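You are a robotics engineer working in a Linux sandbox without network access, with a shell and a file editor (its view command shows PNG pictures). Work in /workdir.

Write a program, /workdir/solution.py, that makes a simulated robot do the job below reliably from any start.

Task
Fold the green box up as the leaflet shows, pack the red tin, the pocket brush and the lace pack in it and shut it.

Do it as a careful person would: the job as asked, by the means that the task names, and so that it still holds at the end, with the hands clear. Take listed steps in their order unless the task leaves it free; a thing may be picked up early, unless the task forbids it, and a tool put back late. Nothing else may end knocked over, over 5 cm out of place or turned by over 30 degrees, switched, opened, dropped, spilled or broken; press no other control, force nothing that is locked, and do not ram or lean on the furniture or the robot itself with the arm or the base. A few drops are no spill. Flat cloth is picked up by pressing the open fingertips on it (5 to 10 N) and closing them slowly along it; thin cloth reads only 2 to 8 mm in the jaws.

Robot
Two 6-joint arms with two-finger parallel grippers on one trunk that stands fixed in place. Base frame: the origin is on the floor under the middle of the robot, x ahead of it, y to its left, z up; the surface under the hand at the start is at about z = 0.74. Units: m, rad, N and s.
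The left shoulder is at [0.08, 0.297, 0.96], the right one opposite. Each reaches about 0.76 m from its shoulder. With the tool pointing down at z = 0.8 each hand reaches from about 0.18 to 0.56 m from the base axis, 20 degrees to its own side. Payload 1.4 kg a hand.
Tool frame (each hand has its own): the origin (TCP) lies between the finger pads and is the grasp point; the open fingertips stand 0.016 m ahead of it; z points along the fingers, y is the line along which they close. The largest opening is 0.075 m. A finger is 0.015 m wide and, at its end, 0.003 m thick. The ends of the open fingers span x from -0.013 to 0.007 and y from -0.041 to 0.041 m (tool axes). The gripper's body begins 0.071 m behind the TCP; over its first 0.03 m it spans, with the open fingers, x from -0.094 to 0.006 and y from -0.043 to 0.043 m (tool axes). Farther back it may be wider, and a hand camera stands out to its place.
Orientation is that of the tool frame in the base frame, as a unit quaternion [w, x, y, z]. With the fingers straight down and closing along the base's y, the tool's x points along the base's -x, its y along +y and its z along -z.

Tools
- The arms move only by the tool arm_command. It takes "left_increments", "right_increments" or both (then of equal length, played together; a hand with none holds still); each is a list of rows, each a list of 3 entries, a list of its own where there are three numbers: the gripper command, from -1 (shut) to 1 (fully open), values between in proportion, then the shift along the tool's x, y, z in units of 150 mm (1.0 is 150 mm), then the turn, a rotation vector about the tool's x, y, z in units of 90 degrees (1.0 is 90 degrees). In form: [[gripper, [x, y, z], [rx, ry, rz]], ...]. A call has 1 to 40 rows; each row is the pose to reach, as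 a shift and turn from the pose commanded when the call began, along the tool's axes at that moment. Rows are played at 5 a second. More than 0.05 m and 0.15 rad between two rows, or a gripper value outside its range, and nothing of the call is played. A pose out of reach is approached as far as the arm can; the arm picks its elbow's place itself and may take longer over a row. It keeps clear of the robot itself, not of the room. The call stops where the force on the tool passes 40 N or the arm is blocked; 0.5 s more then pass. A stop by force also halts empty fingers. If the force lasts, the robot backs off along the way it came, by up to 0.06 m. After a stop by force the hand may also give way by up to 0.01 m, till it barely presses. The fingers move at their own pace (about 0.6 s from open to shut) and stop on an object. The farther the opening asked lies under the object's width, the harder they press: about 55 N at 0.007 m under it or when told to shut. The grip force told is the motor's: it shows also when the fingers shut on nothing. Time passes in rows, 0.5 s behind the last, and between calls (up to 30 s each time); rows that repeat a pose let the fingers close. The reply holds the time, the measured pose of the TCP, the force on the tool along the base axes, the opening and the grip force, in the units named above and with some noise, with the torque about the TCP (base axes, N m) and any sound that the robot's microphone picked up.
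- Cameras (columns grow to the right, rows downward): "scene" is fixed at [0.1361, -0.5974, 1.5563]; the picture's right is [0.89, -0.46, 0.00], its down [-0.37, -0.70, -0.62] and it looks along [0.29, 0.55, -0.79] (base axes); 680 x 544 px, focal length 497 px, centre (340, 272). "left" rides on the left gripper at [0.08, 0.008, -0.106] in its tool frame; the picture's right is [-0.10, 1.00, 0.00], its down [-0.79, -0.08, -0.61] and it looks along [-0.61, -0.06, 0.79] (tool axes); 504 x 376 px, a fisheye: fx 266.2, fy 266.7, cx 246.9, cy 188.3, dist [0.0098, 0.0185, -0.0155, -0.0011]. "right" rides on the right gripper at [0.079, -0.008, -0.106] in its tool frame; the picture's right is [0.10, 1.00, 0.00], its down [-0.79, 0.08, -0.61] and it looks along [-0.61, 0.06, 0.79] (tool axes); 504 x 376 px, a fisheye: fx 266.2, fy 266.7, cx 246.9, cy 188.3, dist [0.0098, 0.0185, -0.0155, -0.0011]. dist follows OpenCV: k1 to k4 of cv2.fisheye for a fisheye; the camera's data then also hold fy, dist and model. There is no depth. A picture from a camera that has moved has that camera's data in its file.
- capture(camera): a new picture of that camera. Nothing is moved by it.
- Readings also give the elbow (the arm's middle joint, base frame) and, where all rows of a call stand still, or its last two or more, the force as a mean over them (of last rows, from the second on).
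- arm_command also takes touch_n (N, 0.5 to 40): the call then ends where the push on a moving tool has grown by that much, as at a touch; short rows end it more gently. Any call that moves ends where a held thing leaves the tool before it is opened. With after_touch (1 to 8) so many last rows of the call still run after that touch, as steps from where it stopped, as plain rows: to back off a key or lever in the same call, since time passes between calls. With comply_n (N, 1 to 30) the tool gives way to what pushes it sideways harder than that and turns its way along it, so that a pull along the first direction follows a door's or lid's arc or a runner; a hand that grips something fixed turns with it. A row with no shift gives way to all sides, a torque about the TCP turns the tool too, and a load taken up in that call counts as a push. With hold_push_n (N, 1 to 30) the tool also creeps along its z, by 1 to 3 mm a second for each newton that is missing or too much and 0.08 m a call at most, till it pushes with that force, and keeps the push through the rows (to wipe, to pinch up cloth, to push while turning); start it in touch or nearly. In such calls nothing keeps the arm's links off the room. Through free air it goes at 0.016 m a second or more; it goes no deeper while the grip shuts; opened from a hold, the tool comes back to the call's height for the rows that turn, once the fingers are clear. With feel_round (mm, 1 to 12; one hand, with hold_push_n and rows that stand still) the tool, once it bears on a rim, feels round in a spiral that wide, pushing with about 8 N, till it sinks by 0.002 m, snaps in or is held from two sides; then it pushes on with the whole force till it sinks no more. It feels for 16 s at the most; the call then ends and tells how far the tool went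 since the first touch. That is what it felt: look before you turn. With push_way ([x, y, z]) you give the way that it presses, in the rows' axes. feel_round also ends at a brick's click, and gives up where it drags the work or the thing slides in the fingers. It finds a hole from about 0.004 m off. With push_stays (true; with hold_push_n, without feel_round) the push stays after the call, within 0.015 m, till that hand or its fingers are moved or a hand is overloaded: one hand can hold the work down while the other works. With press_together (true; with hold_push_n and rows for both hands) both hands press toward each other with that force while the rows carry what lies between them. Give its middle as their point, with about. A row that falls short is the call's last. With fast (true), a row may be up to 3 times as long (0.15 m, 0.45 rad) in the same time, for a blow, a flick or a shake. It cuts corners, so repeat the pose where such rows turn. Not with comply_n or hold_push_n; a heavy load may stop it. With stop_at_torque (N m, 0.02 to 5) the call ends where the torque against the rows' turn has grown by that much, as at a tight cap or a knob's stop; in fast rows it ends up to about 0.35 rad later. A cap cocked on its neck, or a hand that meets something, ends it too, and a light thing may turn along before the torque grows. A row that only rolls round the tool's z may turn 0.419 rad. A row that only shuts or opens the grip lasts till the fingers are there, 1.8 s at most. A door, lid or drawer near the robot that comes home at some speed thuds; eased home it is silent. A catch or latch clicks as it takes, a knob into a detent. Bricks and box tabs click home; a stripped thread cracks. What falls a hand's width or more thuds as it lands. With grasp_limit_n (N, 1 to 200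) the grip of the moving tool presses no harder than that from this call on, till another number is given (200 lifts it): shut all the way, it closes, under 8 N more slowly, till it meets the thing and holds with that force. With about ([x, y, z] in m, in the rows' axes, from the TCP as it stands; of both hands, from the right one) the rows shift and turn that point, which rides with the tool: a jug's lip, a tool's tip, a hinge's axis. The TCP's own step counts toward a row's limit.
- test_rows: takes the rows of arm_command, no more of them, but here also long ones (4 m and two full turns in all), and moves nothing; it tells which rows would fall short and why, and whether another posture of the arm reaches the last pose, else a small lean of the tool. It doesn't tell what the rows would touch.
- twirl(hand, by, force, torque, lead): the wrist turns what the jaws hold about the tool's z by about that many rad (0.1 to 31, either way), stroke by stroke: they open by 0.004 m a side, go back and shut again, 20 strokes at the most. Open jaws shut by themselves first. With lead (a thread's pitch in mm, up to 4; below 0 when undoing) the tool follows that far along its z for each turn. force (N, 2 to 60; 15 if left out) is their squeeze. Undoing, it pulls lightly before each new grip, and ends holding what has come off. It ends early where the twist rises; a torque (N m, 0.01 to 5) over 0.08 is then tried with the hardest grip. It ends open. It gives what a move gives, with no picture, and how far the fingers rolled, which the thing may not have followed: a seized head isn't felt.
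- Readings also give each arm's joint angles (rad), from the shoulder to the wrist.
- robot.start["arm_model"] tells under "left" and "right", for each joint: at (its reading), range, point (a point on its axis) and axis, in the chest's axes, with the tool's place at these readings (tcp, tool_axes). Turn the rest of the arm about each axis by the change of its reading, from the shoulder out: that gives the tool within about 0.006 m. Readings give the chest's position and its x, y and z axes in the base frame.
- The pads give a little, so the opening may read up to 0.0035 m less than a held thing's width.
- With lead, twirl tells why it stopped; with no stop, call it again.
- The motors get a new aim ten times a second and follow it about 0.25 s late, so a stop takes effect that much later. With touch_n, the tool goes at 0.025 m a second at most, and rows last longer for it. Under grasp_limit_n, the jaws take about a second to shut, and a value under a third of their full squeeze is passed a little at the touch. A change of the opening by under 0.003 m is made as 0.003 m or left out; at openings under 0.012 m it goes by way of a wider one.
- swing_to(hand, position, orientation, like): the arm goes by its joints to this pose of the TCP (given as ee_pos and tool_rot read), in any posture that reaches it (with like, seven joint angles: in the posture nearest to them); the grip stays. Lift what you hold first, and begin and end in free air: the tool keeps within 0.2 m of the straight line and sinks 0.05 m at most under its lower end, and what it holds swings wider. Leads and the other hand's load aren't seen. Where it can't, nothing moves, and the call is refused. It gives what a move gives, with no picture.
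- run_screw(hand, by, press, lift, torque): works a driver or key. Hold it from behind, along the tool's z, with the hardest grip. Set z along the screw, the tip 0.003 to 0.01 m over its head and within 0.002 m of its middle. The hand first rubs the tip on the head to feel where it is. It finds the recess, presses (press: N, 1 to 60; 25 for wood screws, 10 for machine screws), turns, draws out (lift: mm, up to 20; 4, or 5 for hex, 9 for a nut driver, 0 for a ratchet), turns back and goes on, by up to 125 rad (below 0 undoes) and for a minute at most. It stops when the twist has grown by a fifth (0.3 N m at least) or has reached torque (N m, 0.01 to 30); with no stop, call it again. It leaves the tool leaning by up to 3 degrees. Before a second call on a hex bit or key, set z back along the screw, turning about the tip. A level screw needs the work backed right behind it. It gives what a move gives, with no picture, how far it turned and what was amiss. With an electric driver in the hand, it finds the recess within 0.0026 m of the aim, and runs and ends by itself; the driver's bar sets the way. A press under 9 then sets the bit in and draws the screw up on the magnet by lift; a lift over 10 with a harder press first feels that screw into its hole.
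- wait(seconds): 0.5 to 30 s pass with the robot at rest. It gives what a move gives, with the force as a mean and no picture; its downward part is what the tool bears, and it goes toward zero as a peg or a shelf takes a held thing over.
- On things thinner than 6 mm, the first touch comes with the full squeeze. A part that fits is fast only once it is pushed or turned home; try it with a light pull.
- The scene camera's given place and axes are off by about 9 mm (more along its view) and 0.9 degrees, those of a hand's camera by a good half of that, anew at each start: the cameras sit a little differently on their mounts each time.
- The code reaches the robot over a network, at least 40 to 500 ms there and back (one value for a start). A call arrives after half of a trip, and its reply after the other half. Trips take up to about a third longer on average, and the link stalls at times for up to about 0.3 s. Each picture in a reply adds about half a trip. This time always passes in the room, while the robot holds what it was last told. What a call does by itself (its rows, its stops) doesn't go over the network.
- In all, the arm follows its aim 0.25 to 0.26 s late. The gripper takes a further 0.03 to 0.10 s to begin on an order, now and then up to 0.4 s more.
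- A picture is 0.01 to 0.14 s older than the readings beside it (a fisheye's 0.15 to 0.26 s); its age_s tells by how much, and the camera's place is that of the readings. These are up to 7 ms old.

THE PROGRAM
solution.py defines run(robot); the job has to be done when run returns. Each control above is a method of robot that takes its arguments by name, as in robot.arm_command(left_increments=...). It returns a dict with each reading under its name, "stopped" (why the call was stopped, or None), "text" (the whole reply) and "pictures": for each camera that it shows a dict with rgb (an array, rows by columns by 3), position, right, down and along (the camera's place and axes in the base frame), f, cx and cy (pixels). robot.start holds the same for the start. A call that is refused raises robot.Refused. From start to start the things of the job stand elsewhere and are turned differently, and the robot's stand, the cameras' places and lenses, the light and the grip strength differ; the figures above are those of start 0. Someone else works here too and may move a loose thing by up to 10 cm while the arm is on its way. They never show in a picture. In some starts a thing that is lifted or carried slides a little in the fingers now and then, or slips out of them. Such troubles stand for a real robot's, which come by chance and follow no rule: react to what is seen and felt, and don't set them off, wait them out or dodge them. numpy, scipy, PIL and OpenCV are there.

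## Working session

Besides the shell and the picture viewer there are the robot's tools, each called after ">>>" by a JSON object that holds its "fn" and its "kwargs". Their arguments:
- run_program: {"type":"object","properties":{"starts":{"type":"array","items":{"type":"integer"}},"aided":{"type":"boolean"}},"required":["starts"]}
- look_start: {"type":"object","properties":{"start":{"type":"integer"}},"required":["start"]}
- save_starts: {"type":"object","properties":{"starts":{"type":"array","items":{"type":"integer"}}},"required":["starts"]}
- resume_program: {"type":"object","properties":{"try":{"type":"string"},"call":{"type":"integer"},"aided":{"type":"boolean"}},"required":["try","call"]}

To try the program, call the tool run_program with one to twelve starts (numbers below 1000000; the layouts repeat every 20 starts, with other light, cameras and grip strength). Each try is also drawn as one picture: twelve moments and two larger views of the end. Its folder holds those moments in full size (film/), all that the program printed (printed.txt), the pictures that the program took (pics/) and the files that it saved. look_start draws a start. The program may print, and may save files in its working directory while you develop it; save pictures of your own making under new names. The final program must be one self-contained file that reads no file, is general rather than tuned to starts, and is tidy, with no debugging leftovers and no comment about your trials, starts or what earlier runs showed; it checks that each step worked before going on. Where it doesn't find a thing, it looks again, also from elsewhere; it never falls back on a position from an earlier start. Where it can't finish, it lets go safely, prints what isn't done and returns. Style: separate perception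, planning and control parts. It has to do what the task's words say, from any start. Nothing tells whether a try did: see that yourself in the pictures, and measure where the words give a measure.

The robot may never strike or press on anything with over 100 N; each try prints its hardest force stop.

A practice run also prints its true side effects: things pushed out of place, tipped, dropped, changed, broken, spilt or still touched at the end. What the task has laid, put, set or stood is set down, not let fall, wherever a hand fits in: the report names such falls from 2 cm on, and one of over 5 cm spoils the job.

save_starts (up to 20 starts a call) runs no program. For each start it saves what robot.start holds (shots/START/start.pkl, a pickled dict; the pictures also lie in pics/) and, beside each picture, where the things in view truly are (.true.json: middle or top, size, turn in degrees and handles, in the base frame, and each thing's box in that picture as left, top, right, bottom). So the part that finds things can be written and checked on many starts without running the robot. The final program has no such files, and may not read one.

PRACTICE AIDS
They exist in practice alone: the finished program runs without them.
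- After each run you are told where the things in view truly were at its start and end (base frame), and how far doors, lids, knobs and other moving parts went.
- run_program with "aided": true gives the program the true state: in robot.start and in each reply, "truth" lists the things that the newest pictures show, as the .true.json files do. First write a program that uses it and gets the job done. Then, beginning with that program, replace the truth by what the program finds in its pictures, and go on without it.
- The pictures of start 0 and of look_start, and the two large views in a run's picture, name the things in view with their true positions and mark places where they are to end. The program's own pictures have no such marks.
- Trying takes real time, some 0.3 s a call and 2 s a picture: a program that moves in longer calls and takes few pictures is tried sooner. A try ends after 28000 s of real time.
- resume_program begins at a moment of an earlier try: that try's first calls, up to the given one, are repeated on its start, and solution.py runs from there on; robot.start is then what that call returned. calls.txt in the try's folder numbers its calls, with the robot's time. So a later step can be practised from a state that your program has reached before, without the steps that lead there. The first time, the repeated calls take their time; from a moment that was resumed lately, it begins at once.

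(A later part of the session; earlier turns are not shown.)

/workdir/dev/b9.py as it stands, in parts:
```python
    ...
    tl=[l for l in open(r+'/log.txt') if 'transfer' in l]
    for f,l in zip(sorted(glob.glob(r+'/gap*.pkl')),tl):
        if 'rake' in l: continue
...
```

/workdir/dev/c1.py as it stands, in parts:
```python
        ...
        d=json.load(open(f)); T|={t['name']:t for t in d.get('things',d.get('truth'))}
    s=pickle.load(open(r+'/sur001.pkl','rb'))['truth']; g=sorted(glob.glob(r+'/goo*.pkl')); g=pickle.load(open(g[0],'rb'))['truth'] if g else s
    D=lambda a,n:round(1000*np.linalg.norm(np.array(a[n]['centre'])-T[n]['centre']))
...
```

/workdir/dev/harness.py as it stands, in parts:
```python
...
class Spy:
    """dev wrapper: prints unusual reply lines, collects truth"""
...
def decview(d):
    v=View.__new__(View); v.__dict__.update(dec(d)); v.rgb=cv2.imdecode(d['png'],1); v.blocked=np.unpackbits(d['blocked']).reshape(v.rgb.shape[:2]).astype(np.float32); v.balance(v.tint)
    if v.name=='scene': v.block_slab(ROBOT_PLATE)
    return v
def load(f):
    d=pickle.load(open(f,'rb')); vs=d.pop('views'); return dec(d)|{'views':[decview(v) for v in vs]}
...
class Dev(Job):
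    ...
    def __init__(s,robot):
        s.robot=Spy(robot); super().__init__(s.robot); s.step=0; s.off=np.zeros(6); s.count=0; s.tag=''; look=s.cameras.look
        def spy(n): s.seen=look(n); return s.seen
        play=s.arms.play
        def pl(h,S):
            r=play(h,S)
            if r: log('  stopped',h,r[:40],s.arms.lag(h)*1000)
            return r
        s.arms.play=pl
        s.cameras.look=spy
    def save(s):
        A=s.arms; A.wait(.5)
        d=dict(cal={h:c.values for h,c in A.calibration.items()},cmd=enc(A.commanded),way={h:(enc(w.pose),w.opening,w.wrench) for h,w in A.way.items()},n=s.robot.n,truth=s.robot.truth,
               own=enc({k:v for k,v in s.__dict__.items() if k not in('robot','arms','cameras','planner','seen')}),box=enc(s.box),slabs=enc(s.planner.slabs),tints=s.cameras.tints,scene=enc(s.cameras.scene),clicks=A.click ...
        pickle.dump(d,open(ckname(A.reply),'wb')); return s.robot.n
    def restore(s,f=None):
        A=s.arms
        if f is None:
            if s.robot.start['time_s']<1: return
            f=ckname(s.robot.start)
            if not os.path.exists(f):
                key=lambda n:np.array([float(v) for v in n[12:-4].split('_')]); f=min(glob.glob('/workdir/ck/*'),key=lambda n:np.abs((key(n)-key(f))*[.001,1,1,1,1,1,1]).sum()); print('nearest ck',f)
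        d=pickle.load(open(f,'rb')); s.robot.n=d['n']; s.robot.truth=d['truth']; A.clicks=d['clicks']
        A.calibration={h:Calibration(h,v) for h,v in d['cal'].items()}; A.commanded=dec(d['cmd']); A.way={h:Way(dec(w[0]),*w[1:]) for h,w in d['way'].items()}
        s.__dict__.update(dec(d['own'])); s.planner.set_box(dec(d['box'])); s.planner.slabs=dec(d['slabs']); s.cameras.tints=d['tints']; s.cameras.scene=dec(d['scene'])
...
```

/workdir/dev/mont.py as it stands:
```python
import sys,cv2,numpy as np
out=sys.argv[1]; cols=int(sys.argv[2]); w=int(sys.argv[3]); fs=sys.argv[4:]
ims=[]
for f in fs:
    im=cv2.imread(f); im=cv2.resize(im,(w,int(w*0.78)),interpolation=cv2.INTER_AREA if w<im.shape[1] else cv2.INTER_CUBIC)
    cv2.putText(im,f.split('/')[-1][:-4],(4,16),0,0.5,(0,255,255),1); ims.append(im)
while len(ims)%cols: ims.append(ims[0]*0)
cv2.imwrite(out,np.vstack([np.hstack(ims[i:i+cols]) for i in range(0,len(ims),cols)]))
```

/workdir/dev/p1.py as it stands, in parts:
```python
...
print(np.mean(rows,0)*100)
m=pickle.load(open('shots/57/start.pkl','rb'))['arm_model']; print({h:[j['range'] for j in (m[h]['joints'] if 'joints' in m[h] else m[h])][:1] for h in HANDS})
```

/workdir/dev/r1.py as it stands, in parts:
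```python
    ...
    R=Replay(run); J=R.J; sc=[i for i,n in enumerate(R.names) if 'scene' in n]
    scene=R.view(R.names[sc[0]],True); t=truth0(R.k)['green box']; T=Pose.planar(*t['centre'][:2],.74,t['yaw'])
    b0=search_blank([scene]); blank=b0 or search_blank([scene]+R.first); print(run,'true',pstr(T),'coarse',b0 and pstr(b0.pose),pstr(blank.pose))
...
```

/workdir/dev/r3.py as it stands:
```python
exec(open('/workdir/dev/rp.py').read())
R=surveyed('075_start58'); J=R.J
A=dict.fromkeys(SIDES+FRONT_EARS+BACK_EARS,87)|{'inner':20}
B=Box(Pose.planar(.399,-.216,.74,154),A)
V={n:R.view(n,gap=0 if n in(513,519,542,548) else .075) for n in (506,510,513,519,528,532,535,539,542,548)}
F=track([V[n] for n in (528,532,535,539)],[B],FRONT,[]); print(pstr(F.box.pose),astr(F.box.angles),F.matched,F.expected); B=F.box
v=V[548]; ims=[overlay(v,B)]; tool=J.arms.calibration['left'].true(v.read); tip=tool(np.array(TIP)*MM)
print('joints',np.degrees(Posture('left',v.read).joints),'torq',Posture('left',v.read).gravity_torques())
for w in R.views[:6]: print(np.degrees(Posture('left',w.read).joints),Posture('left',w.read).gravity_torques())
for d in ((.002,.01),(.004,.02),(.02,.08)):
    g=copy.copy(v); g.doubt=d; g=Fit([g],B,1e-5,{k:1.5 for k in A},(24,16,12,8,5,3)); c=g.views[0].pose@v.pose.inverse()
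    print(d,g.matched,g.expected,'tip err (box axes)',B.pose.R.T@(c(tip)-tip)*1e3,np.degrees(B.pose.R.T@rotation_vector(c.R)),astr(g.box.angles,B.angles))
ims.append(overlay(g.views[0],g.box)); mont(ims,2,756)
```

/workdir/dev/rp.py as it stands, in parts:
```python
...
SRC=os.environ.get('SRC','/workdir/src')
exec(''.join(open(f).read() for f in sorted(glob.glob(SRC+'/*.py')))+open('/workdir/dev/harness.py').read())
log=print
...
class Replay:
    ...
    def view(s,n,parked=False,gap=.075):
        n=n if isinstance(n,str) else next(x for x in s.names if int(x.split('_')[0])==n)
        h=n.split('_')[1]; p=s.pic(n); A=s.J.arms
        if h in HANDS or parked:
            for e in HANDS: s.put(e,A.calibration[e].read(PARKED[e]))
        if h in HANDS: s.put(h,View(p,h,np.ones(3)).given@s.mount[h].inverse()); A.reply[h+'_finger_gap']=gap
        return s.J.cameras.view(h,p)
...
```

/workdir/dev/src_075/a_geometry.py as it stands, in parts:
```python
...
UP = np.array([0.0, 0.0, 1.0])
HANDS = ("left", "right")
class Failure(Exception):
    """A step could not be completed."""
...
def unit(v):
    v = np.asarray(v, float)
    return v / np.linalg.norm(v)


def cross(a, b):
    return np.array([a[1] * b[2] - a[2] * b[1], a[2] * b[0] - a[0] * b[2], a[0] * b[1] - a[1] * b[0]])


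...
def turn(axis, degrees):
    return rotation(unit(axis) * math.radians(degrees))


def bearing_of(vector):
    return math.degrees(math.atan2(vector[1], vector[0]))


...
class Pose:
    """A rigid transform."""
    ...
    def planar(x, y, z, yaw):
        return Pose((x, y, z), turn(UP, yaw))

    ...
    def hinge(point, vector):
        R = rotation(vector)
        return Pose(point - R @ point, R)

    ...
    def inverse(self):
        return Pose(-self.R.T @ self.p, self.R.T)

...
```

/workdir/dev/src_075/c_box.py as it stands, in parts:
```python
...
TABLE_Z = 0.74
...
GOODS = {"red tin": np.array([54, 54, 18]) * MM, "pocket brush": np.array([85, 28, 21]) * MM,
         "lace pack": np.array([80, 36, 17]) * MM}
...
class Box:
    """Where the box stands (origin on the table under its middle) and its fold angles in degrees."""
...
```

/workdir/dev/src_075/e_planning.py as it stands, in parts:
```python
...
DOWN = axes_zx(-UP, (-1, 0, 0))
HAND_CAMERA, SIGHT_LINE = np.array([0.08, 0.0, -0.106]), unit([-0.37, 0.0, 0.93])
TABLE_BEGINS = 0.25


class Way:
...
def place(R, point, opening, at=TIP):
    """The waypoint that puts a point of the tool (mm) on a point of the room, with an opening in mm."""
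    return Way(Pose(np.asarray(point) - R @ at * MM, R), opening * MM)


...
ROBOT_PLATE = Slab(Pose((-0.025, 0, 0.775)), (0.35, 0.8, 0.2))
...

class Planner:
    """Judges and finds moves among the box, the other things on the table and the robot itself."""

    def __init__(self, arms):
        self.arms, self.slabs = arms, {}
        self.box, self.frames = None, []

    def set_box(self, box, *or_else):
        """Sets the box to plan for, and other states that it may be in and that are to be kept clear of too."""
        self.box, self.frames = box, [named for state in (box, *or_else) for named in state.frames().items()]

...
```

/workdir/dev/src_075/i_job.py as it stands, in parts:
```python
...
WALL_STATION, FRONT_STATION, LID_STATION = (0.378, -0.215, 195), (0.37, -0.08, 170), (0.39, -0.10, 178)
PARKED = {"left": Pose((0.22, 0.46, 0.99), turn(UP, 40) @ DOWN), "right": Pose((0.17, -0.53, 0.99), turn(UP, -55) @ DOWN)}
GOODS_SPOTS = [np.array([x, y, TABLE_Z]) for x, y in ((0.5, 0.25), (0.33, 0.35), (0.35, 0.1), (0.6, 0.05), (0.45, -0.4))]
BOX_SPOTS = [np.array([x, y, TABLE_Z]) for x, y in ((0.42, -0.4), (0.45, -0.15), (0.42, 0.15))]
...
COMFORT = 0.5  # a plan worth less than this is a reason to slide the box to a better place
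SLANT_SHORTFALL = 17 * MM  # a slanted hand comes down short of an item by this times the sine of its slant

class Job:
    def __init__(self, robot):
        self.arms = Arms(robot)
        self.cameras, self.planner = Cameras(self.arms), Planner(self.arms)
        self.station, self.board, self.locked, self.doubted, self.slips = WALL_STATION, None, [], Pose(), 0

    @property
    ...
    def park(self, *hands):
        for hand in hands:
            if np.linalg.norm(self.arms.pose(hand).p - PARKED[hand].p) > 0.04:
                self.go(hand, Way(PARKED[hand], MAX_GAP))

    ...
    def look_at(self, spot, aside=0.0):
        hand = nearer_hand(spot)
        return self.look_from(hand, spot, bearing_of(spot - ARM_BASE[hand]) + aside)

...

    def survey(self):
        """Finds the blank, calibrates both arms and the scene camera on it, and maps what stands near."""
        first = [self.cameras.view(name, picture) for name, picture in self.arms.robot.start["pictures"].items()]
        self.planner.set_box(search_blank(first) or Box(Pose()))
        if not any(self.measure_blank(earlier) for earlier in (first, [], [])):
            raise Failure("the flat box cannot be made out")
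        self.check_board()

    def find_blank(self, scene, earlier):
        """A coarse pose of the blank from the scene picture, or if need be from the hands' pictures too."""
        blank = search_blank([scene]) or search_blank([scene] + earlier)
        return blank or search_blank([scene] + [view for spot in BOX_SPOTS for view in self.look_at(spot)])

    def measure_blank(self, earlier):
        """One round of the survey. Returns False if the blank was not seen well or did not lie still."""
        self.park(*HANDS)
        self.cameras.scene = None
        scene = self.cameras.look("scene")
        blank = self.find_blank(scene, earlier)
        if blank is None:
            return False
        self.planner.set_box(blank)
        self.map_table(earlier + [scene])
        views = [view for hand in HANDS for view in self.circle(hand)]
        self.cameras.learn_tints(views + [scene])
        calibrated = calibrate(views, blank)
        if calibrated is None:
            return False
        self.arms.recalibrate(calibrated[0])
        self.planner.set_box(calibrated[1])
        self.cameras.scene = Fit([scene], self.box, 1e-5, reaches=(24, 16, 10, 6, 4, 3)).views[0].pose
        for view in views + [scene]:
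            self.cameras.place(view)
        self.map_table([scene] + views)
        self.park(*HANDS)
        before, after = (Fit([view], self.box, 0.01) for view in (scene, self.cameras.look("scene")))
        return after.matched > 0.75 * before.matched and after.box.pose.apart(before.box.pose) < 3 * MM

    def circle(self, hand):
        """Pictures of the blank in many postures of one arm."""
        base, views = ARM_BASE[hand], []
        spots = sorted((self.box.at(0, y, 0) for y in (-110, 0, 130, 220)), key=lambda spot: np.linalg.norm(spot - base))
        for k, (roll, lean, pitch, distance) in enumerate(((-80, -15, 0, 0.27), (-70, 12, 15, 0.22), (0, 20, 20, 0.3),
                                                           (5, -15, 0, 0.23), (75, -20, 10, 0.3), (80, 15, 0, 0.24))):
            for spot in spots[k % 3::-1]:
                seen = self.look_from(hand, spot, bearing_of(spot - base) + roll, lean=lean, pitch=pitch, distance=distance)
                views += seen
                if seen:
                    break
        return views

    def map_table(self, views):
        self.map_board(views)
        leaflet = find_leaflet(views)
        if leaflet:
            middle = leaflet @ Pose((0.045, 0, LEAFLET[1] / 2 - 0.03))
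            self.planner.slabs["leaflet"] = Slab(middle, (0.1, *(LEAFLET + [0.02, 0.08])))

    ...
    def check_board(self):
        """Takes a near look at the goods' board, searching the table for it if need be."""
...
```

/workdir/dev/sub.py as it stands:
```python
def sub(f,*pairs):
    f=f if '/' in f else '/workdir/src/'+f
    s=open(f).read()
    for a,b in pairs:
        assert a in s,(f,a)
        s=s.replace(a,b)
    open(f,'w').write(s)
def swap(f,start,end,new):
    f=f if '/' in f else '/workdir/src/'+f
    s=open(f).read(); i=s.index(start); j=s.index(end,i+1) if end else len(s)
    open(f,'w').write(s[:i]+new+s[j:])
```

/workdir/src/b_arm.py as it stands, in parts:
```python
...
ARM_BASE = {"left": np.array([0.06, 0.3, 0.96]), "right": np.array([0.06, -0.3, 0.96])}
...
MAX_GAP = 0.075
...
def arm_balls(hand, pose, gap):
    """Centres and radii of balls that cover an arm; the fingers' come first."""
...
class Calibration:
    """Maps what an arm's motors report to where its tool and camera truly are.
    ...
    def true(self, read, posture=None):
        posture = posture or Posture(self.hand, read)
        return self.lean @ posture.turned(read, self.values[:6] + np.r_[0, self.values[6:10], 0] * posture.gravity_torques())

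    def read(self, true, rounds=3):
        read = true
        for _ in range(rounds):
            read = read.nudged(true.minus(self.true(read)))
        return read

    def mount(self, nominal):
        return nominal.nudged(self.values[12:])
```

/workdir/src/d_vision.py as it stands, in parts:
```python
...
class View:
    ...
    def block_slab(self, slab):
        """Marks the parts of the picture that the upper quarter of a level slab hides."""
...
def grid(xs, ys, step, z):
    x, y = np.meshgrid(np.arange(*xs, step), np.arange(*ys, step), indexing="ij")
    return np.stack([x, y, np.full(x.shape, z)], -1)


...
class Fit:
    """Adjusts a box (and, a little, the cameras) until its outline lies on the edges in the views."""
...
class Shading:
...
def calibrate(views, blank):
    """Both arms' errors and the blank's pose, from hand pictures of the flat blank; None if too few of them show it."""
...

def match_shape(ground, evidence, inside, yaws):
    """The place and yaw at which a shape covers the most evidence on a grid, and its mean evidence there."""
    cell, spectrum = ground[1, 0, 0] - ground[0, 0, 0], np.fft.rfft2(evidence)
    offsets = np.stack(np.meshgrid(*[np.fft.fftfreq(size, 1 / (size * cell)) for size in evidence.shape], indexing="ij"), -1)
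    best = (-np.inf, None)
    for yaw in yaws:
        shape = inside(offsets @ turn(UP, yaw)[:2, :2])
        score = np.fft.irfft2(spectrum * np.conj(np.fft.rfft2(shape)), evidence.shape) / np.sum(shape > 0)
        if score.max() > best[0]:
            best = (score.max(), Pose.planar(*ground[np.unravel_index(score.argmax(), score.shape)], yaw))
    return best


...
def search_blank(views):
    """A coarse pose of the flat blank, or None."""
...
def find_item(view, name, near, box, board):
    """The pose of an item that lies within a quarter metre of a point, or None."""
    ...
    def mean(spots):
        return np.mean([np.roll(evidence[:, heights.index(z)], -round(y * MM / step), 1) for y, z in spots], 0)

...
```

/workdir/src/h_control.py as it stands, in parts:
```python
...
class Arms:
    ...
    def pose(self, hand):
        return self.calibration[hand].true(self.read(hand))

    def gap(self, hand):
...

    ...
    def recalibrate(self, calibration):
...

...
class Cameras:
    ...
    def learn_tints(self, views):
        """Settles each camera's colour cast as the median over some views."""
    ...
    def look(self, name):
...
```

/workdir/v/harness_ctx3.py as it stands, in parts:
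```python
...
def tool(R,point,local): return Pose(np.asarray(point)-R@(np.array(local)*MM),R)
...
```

```bash
cd /workdir; python3 - <<'E'
import pickle
m=pickle.load(open('shots/57/start.pkl','rb'))['arm_model']; print({k:(v if k!='joints' else '') for k,v in m['right'].items() if k in('range',)} or str(m['right'])[:400])
exec(open('dev/sub.py').read())
swap('i_job.py','    def survey(self):','    def circle(','''    def survey(self):
        """Finds the blank, calibrates both arms and the scene camera on it, and maps what stands near."""
        first = [self.cameras.view(name, picture) for name, picture in self.arms.robot.start["pictures"].items()]
        self.planner.set_box(search_blank(first) or Box(Pose()))
        if not any(self.measure_blank(earlier) for earlier in (first, [], [])) and self.cameras.scene is None:
            raise Failure("the flat box cannot be made out")
        self.check_board()

    def find_blank(self, scene, earlier):
        """A coarse pose of the blank from the scene picture, or if need be from the hands' pictures too."""
        blank = search_blank([scene]) or search_blank([scene] + earlier)
        return blank or search_blank([scene] + [view for spot in BOX_SPOTS for view in self.look_at(spot)])

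    def overview(self):
        self.park(*HANDS)
        return self.cameras.look("scene")

    def measure_blank(self, earlier):
        """One round of the survey. Returns False if the blank was not seen well or did not lie still."""
        self.cameras.scene = None
        scene = self.overview()
        blank = self.find_blank(scene, earlier)
        if blank is None:
            return False
        self.planner.set_box(blank)
        self.map_table(earlier + [scene])
        views = [view for hand in HANDS for view in self.circle(hand)]
        again = self.overview()
        self.cameras.learn_tints(views + [scene, again])
        calibrated = calibrate(views, blank)
        if calibrated is None:
            return False
        self.arms.recalibrate(calibrated[0])
        self.planner.set_box(calibrated[1])
        self.cameras.scene = Fit([scene], self.box, 1e-5, reaches=(24, 16, 10, 6, 4, 3)).views[0].pose
        for view in views + [scene]:
            self.cameras.place(view)
        self.map_table([scene] + views)
        return not stirred(scene, again)

''')
sub('i_job.py',('''PARKED = {"left": Pose((0.22, 0.46, 0.99), turn(UP, 40) @ DOWN), "right": Pose((0.17, -0.53, 0.99), turn(UP, -55) @ DOWN)}
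''',''),
('''        self.station, self.board, self.locked, self.doubted, self.slips = WALL_STATION, None, [], Pose(), 0
''','''        self.parked = {hand: parking(hand, robot.start["pictures"]["scene"]["position"]) for hand in HANDS}
        self.station, self.board, self.locked, self.doubted, self.slips = WALL_STATION, None, [], Pose(), 0
'''),('PARKED[hand]','self.parked[hand]'))
sub('e_planning.py',('''TABLE_BEGINS = 0.25
''','''TABLE_BEGINS = 0.25
ASIDE = {"left": Pose((0.22, 0.46, 0.99), turn(UP, 40) @ DOWN), "right": Pose((0.17, -0.53, 0.99), turn(UP, -55) @ DOWN)}
'''),('''class Planner:
''','''def parking(hand, eye):
    """A pose at the robot's side in which an arm hides little of the table from a camera."""
    rays = np.array([unit(spot - eye) for spot in grid((0.25, 0.56), (-0.45, 0.2), 0.03, TABLE_Z).reshape(-1, 3)])
    poses = {more: Pose.hinge(ARM_BASE[hand], UP * math.copysign(math.radians(more), ARM_BASE[hand][1])) @ ASIDE[hand]
             for more in (0, 15, 30, 45)}

    def cost(more):
        centres, radii = arm_balls(hand, poses[more], MAX_GAP)
        hidden = np.linalg.norm(np.cross(centres - eye, rays[:, None]), axis=-1) < radii + 0.015
        return hidden.any(1).mean() + more / 300

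    return poses[min(poses, key=cost)]


class Planner:
'''))
sub('d_vision.py',('''def match_shape(''','''def stirred(before, after):
    """Whether the card has moved between two pictures from one place."""
    greens = np.array([before.green, after.green]) * (before.blocked + after.blocked < 0.5)
    changed = (greens.max(0) > 0.12) & (greens.min(0) < 0.04)
    return cv2.erode(changed.astype(np.uint8), None).sum() > 50 + 0.025 * np.sum(greens[0] > 0.12)


def match_shape('''))
sub('dev/harness.py',("    if v.name=='scene': v.block_slab(ROBOT_PLATE)","    v.block_slab(ROBOT_PLATE)"),
 ("        s.robot=Spy(robot); super()","        robot.start.setdefault('pictures',{}).setdefault('scene',{'position':[0,0,2]})\n        s.robot=Spy(robot); super()"),
 ("Calibration(h,v) for h,v in d['cal'].items()","Calibration(h,v if len(v)==18 else np.r_[v[:10],0,0,v[10:]]) for h,v in d['cal'].items()"))
sub('dev/rp.py',("PARKED[e]","(ASIDE if int(s.dir[14:17])<=75 else s.J.parked)[e]"))
E
cat dev/all.py; python3 dev/r1.py 075_start58 075_start57; python3 dev/r3.py | tail -3
cat > dev/r4.py <<'E'
exec(open('/workdir/dev/rp.py').read())
def ch(a,b):
    g=np.array([a.green,b.green])*(a.blocked+b.blocked<.5); c=(g.max(0)>.12)&(g.min(0)<.04); return int(cv2.erode(c.astype(np.uint8),None).sum()),int(50+.025*np.sum(g[0]>.12))
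for run in sorted(os.listdir('runs'))[-8:]:
    R=Replay(run); sc=[n for n in R.names if 'scene' in n]; a,b=[R.view(n,True) for n in sc[:2]]; R.J.cameras.learn_tints([a,b]); c=copy.copy(b); px=int(b.focal[0]*.02/np.linalg.norm(b.pose.p-[.4,-.2,.74])); c.green=np.roll(b.green,px,1)
    print(run,ch(a,b),'2cm',ch(a,c),[round(bearing_of(R.J.parked[h].p-ARM_BASE[h])) for h in HANDS])
E
python3 dev/r4.py
```

```text
{'range': [[-2.58309, 3.01942], [-1.53589, 2.05949], [0.0, 0.0], [0.03491, 3.05433], [-1.53589, 1.53589], [0.03491, 3.10669], [-2.05949, 2.05949]]}
import glob
for f in sorted(glob.glob('/workdir/src/*.py'))+['/workdir/dev/harness.py']: exec(compile(open(f).read(),f,'exec'))
def offline(ck=None,cls=None,start=9):
    class R: start=None; Refused=Exception
    R.start=pickle.load(open('/workdir/shots/%d/start.pkl'%start,'rb')); J=(cls or Aided)(R())
    if ck is not None: J.restore(max(glob.glob('/workdir/ck/%s*'%ck),key=os.path.getmtime))
    return J
075_start58 true (302,-256,143) coarse None (306,-240,144)
[('l', 149, 177), ('l', 94, 121), ('l', 119, 127), ('l', 157, 218), ('l', 153, 155), ('l', 132, 135), ('r', 64, 106), ('r', 135, 135), ('r', 63, 69), ('r', 119, 136)]
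[-0.   1.1 -0.   0.   0.  -0.1]
left [ 1.1  0.5  0.1  0.3  1.7  1.2  0.2  0.  -0.  -0.1  0.5 -0.8 -0.  -0.5 -0.4 -0.3 -0.7  0.6]
right [ 0.6 -0.3 -0.7  0.   0.7  1.2  0.2 -0.4  0.1  0.2  0.   0.5 -0.9 -0.1  1.  -1.1  0.1 -0.2]
scene 62 131 [-7.  -7.3  1.6 -0.3  0.4 -0.2]
scene 191 242 [-12.6  -4.9   1.8  -0.5  -0.   -0.2]
075_start57 true (404,-183,153) coarse None (408,-180,152)
[('l', 189, 194), ('l', 66, 74), ('l', 162, 181), ('l', 138, 142), ('l', 147, 149), ('l', 154, 194), ('r', 133, 138), ('r', 146, 150), ('r', 142, 143), ('r', 115, 124), ('r', 118, 134), ('r', 122, 133)]
[ 5.6 -7.7 -0.   0.   0.  -1.6]
left [-1.  -0.3  0.1 -1.5 -0.3 -0.2  0.1  0.1  0.   0.2  0.1 -0.8  0.3  0.9  0.7 -1.  -0.1  0.4]
right [-0.5  0.2 -0.7 -0.3  0.8  1.2  0.1 -0.2  0.2 -0.2 -0.1 -0.2 -0.2  0.3 -0.1 -1.2  0.9 -0.5]
scene 60 109 [-14.1  -2.   -2.4  -0.7   0.7  -1. ]
scene 215 282 [-13.7  -3.9  -6.1  -0.5   0.6  -1. ]
(0.002, 0.01) 73 104 tip err (box axes) [-0.4 -0.   0.8] [0.2 0.1 0. ] 
(0.004, 0.02) 73 104 tip err (box axes) [-0.8 -0.1  0.6] [ 0.3  0.1 -0.1] 
(0.02, 0.08) 77 107 tip err (box axes) [-0. -4.  1.] [ 0.2  0.5 -1.1] 
074_start46 (55, 281) 2cm (1129, 281) [45, -109]
074_start50 (117, 187) 2cm (2030, 187) [45, -109]
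075_start40 (0, 851) 2cm (3526, 851) [45, -79]
075_start41 (60, 324) 2cm (2105, 324) [45, -109]
075_start53 (0, 1179) 2cm (5597, 1179) [45, -64]
075_start54 (0, 320) 2cm (3773, 320) [45, -94]
075_start57 (97, 229) 2cm (2175, 229) [45, -94]
075_start58 (87, 412) 2cm (3094, 412) [45, -94]
```

```bash
cd /workdir; grep -l "gap\*\|gap0\|'gap" dev/*.py; ls -t dev/*.py | head -20 | tr '\n' ' '; cat > dev/r5.py <<'E'
exec(open('/workdir/dev/rp.py').read())
out=[]
for r in sorted(glob.glob('/workdir/runs/06[589]*')):
    fs=sorted(glob.glob(r+'/gap*.pkl'))
    if not fs: continue
    d=load(r.replace('068','065')+'/sur001.pkl')
    for v in d['views']: v.doubt=(.02,.08)
    cal,box=calibrate([v for v in d['views'] if v.name in HANDS],d['box']); t=d['truth']['green box']; T0=Pose.planar(*t['centre'][:2],.74,t['yaw'])
    for f in fs:
        g=load(f); v=g['views'][0]; row=[]
        for new in (0,1):
            W=(box.pose if new else d['box'].pose)@T0.inverse(); a=cal[v.name]; tool=a.true(v.read); M=box.pose@d['box'].pose.inverse() if new else Pose()
            if new: v.pose=tool@a.mount(v.read.inverse()@v.given)
            name=min((n for n in GOODS if n in g['slabs']),key=lambda n:np.linalg.norm((g['slabs'][n].pose.p-tool.p-tool.R[:,2]*.025)[:2]))
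            p=find_item(v,name,g['slabs'][name].pose.p,Box(M@g['box'].pose,g['box'].angles),M@g['board'])
            if p is None: break
            e=(p.p-W(g['truth'][name]['centre']))*1e3; u=unit((p.p-ARM_BASE[v.name])*[1,1,0]); z=tool.R[:,2]*[1,1,0]; row+=[e@unit(z),e@u,e@cross(UP,u),e@unit(tool.R[:,0]*[1,1,0])]
        else: out.append([int(r[-2:]),list(GOODS).index(name),HANDS.index(v.name),np.degrees(np.arcsin(np.linalg.norm(z))),np.linalg.norm((p.p-ARM_BASE[v.name])[:2])*1e3]+row)
out=np.array(out); print(out[out[:,3]>7][np.argsort(out[out[:,3]>7,3])]); print(out[out[:,3]<=7].mean(0),out[out[:,3]<=7].std(0))
E
python3 dev/r5.py
```

```text
dev/a10.py
dev/b3.py
dev/b4.py
dev/b8.py
dev/b9.py
dev/g1.py
dev/g2.py
dev/harness.py
dev/r4.py dev/rp.py dev/harness.py dev/p1.py dev/s6.py dev/s3.py dev/s5.py dev/s4.py dev/s2.py dev/s1.py dev/r3.py dev/r2.py dev/r1.py dev/c2.py dev/x4.py dev/c1.py dev/b9.py dev/b8.py dev/b7.py dev/b6.py [[30.   0.   0.  ... -3.9 -0.1  3.8]
 [24.   0.   0.  ... -1.9 -1.3  2.2]
 [29.   0.   0.  ... -2.7  2.8  2.6]
 ...
 [28.   2.   0.  ... -1.   1.   0.8]
 [37.   0.   0.  ... -2.3  1.6 -1.5]
 [21.   2.   0.  ...  0.5  0.6 -0.8]]
[nan nan nan nan nan nan nan nan nan nan nan nan nan] [nan nan nan nan nan nan nan nan nan nan nan nan nan]/workdir/dev/r5.py:19: RuntimeWarning: Mean of empty slice.
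  out=np.array(out); print(out[out[:,3]>7][np.argsort(out[out[:,3]>7,3])]); print(out[out[:,3]<=7].mean(0),out[out[:,3]<=7].std(0))
numpy/_core/_methods.py:136: RuntimeWarning: invalid value encountered in divide
  ret = um.true_divide(
numpy/_core/_methods.py:222: RuntimeWarning: Degrees of freedom <= 0 for slice
  ret = _var(a, axis=axis, dtype=dtype, out=out, ddof=ddof,
numpy/_core/_methods.py:180: RuntimeWarning: invalid value encountered in divide
  arrmean = um.true_divide(arrmean, div, out=arrmean,
numpy/_core/_methods.py:211: RuntimeWarning: invalid value encountered in divide
  ret = um.true_divide(
```

```bash
cd /workdir; sed -i '$d' dev/r5.py; cat >> dev/r5.py <<'E'
out=np.array(out); np.save('/tmp/gap.npy',out)
for lo,hi in ((0,18),(18,29),(29,41),(41,70)):
    a=out[(out[:,3]>lo)&(out[:,3]<=hi)]; print(lo,hi,len(a),'r',a[:,4].mean().round(),'old',a[:,5:9].mean(0),a[:,5:9].std(0),'new',a[:,9:].mean(0),a[:,9:].std(0))
E
python3 dev/r5.py; cat dev/b9.py
```

```text
0 18 28 r 447.0 old [-1.5 -2.8  2.9  3.3] [4.5 4.  3.4 4. ] new [-1.  -1.4  0.8  2.1] [2.4 2.9 1.8 2. ]
18 29 20 r 478.0 old [-2.8 -2.9  2.5  3.2] [4.  4.1 3.3 4.1] new [-1.5 -1.1  0.1  1.9] [2.5 3.  2.2 2.5]
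29 41 28 r 488.0 old [-10.3  -7.8   5.5  10.1] [5.5 4.1 6.1 5.3] new [-5.6 -4.4  2.   5.4] [2.6 2.3 3.8 2.5]
41 70 3 r 634.0 old [-6.5 -6.2  1.6  2.3] [1.8 2.1 3.1 1.8] new [-1.  -0.9  1.1 -0.5] [1.1 1.1 0.4 1. ]
exec(open('/workdir/dev/all.py').read())
out=[]
for r in sorted(glob.glob('/workdir/runs/069*')):
    tl=[l for l in open(r+'/log.txt') if 'transfer' in l]
    for f,l in zip(sorted(glob.glob(r+'/gap*.pkl')),tl):
        if 'rake' in l: continue
        d=load(f); v=d['views'][0]; name=min([n for n in GOODS if n in d['slabs']],key=lambda n:np.linalg.norm(d['slabs'][n].pose.p-v.read.p))
        L=np.arange(-12,13,4); s=np.array([match_item(v,name,d['slabs'][name].pose.p,d['box'],d['board'],z*MM)[0] for z in L]); c=np.polyfit(L,s,2)
        out.append((name[:3],eval(l[l.index('('):])[1],round(-c[1]/2/c[0]),round(-c[0]*1e4,1),r[-2:]))
for n in('red','poc','lac'): print(n,' '.join('t%d:%d(%.1f)#%s'%o[1:] for o in sorted(out) if o[0]==n))
```

```bash
cd /workdir; sed -i 's/^SLANT_SHORTFALL = 17 \* MM/SLANT_SHORTFALL = 8 * MM/' src/i_job.py; cat > dev/end.py <<'E'
"""for each run: the last picture with all goods in the open box, and the last two hand pictures"""
import sys,glob,cv2,os,numpy as np
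rows=[]
for r in sys.argv[1:]:
    fs=sorted([f for f in glob.glob(r+'/pics/*.png') if 'scene' not in f],key=lambda f:int(os.path.basename(f).split('_')[0]))
    def goods(f):
        b,g,rr=cv2.imread(f)[:230,110:400].astype(float).transpose(2,0,1)
        return min(((rr>1.8*g)&(rr>50)).sum(),((b>1.5*rr)&(b>1.25*g)&(b>35)).sum())
    best=[f for f in fs[-16:] if goods(f)>250] or fs[-6:-5]
    ims=[cv2.resize(cv2.imread(f)[:300,32:472],(330,225),interpolation=cv2.INTER_AREA) for f in (max(best[-3:],key=goods),fs[-2],fs[-1])]
    cv2.putText(ims[0],r.split('start')[1],(4,24),0,.8,(0,255,255),2); rows.append(np.hstack(ims))
if len(rows)%2: rows.append(rows[0]*0)
cv2.imwrite('/tmp/m.png',np.vstack([np.hstack(rows[i:i+2]) for i in range(0,len(rows),2)]))
E
python3 dev/end.py runs/074* runs/075_start{54,40,41,53}
```

```text
(no output)
```

View /tmp/m.png

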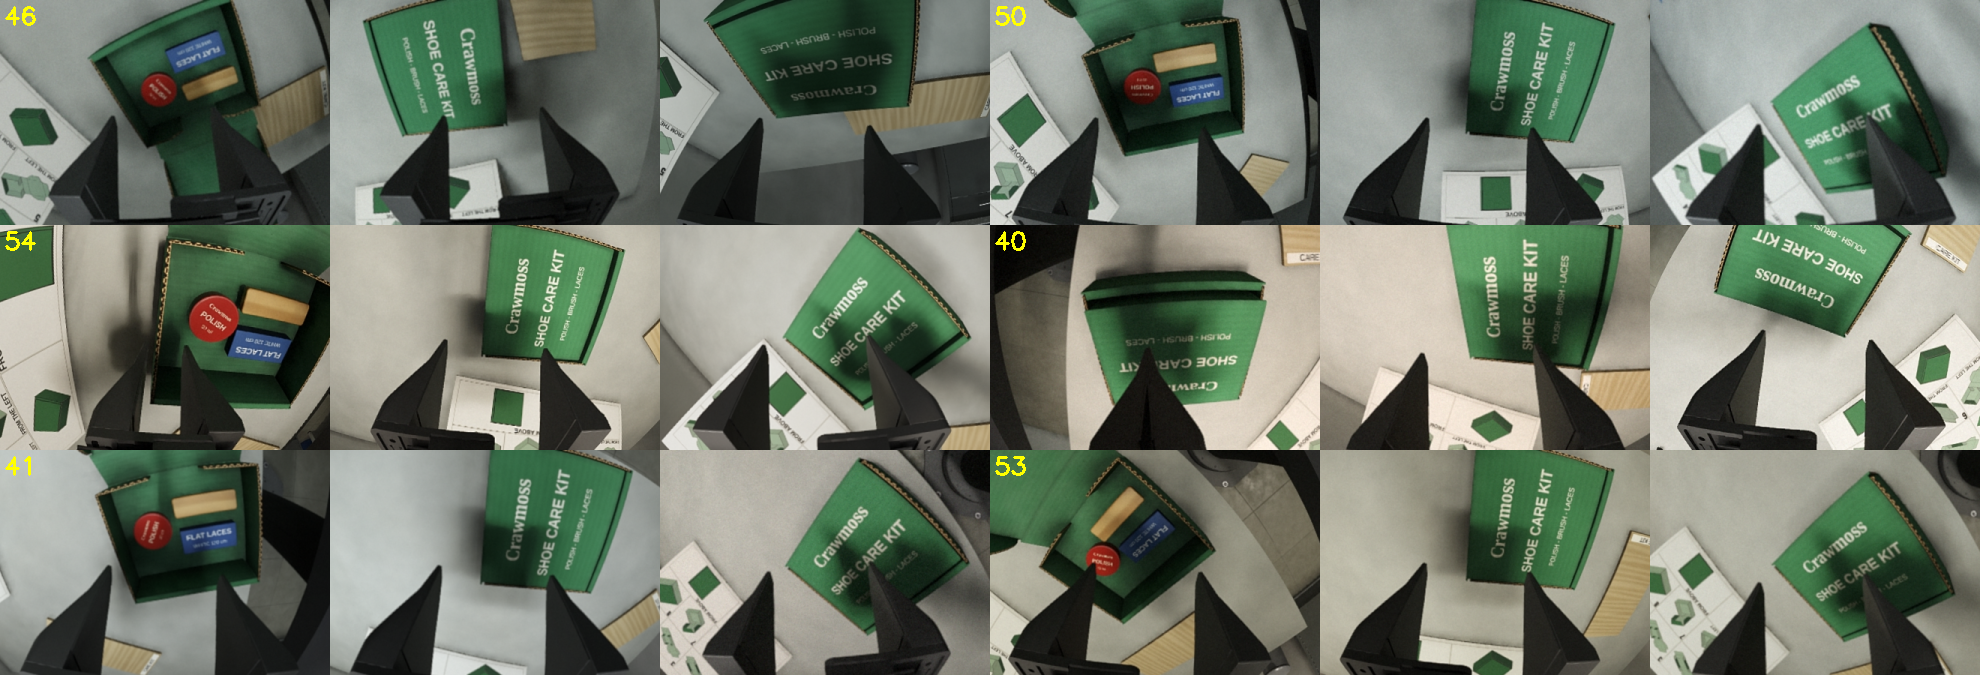

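```bash
cd /workdir/runs/075_start40/pics; python3 /workdir/dev/mont.py /tmp/m.png 7 280 $(ls *.png | grep -v scene | sort -n | tail -35)
```

```text
(no output)
```

View /tmp/m.png

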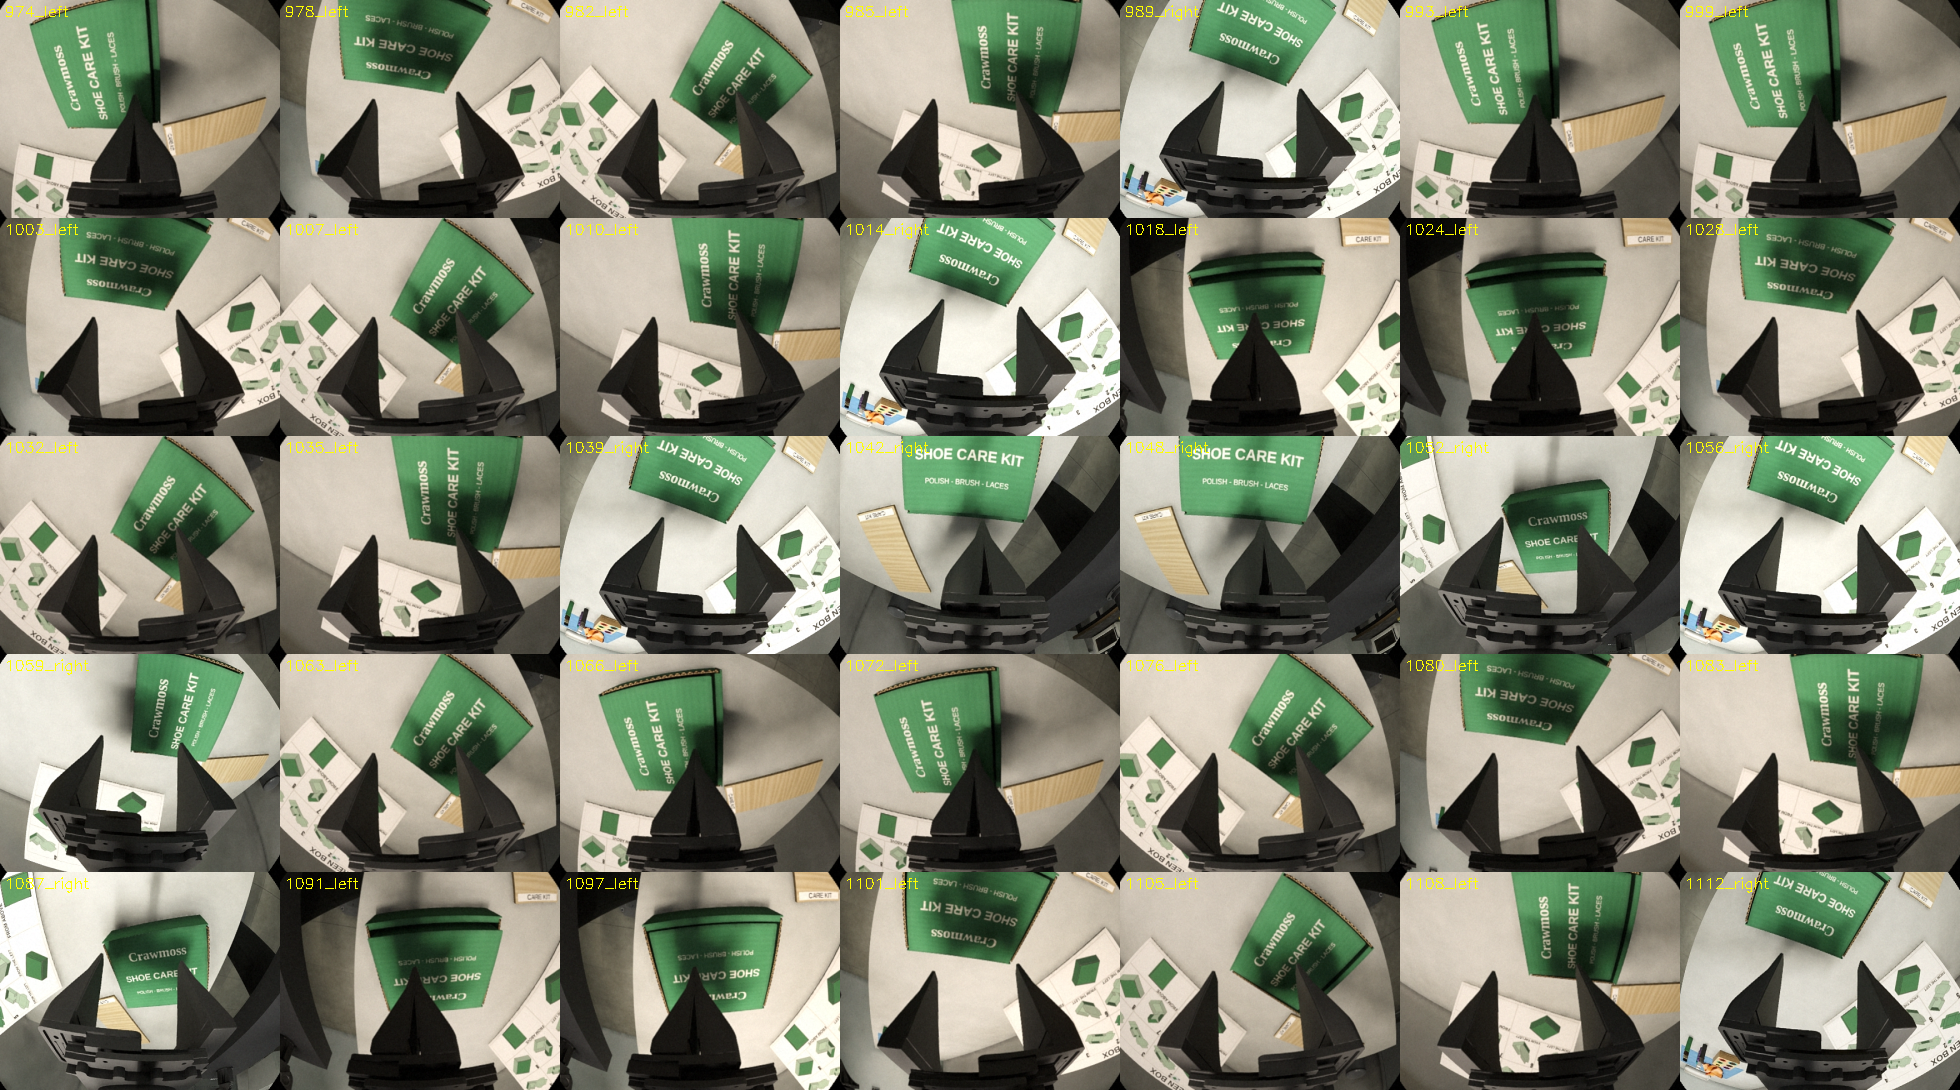

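```bash
cd /workdir/runs/075_start40/pics; python3 /workdir/dev/mont.py /tmp/m.png 6 330 $(ls *.png | grep -v scene | sort -n | tail -58 | head -24)
```

```text
(no output)
```

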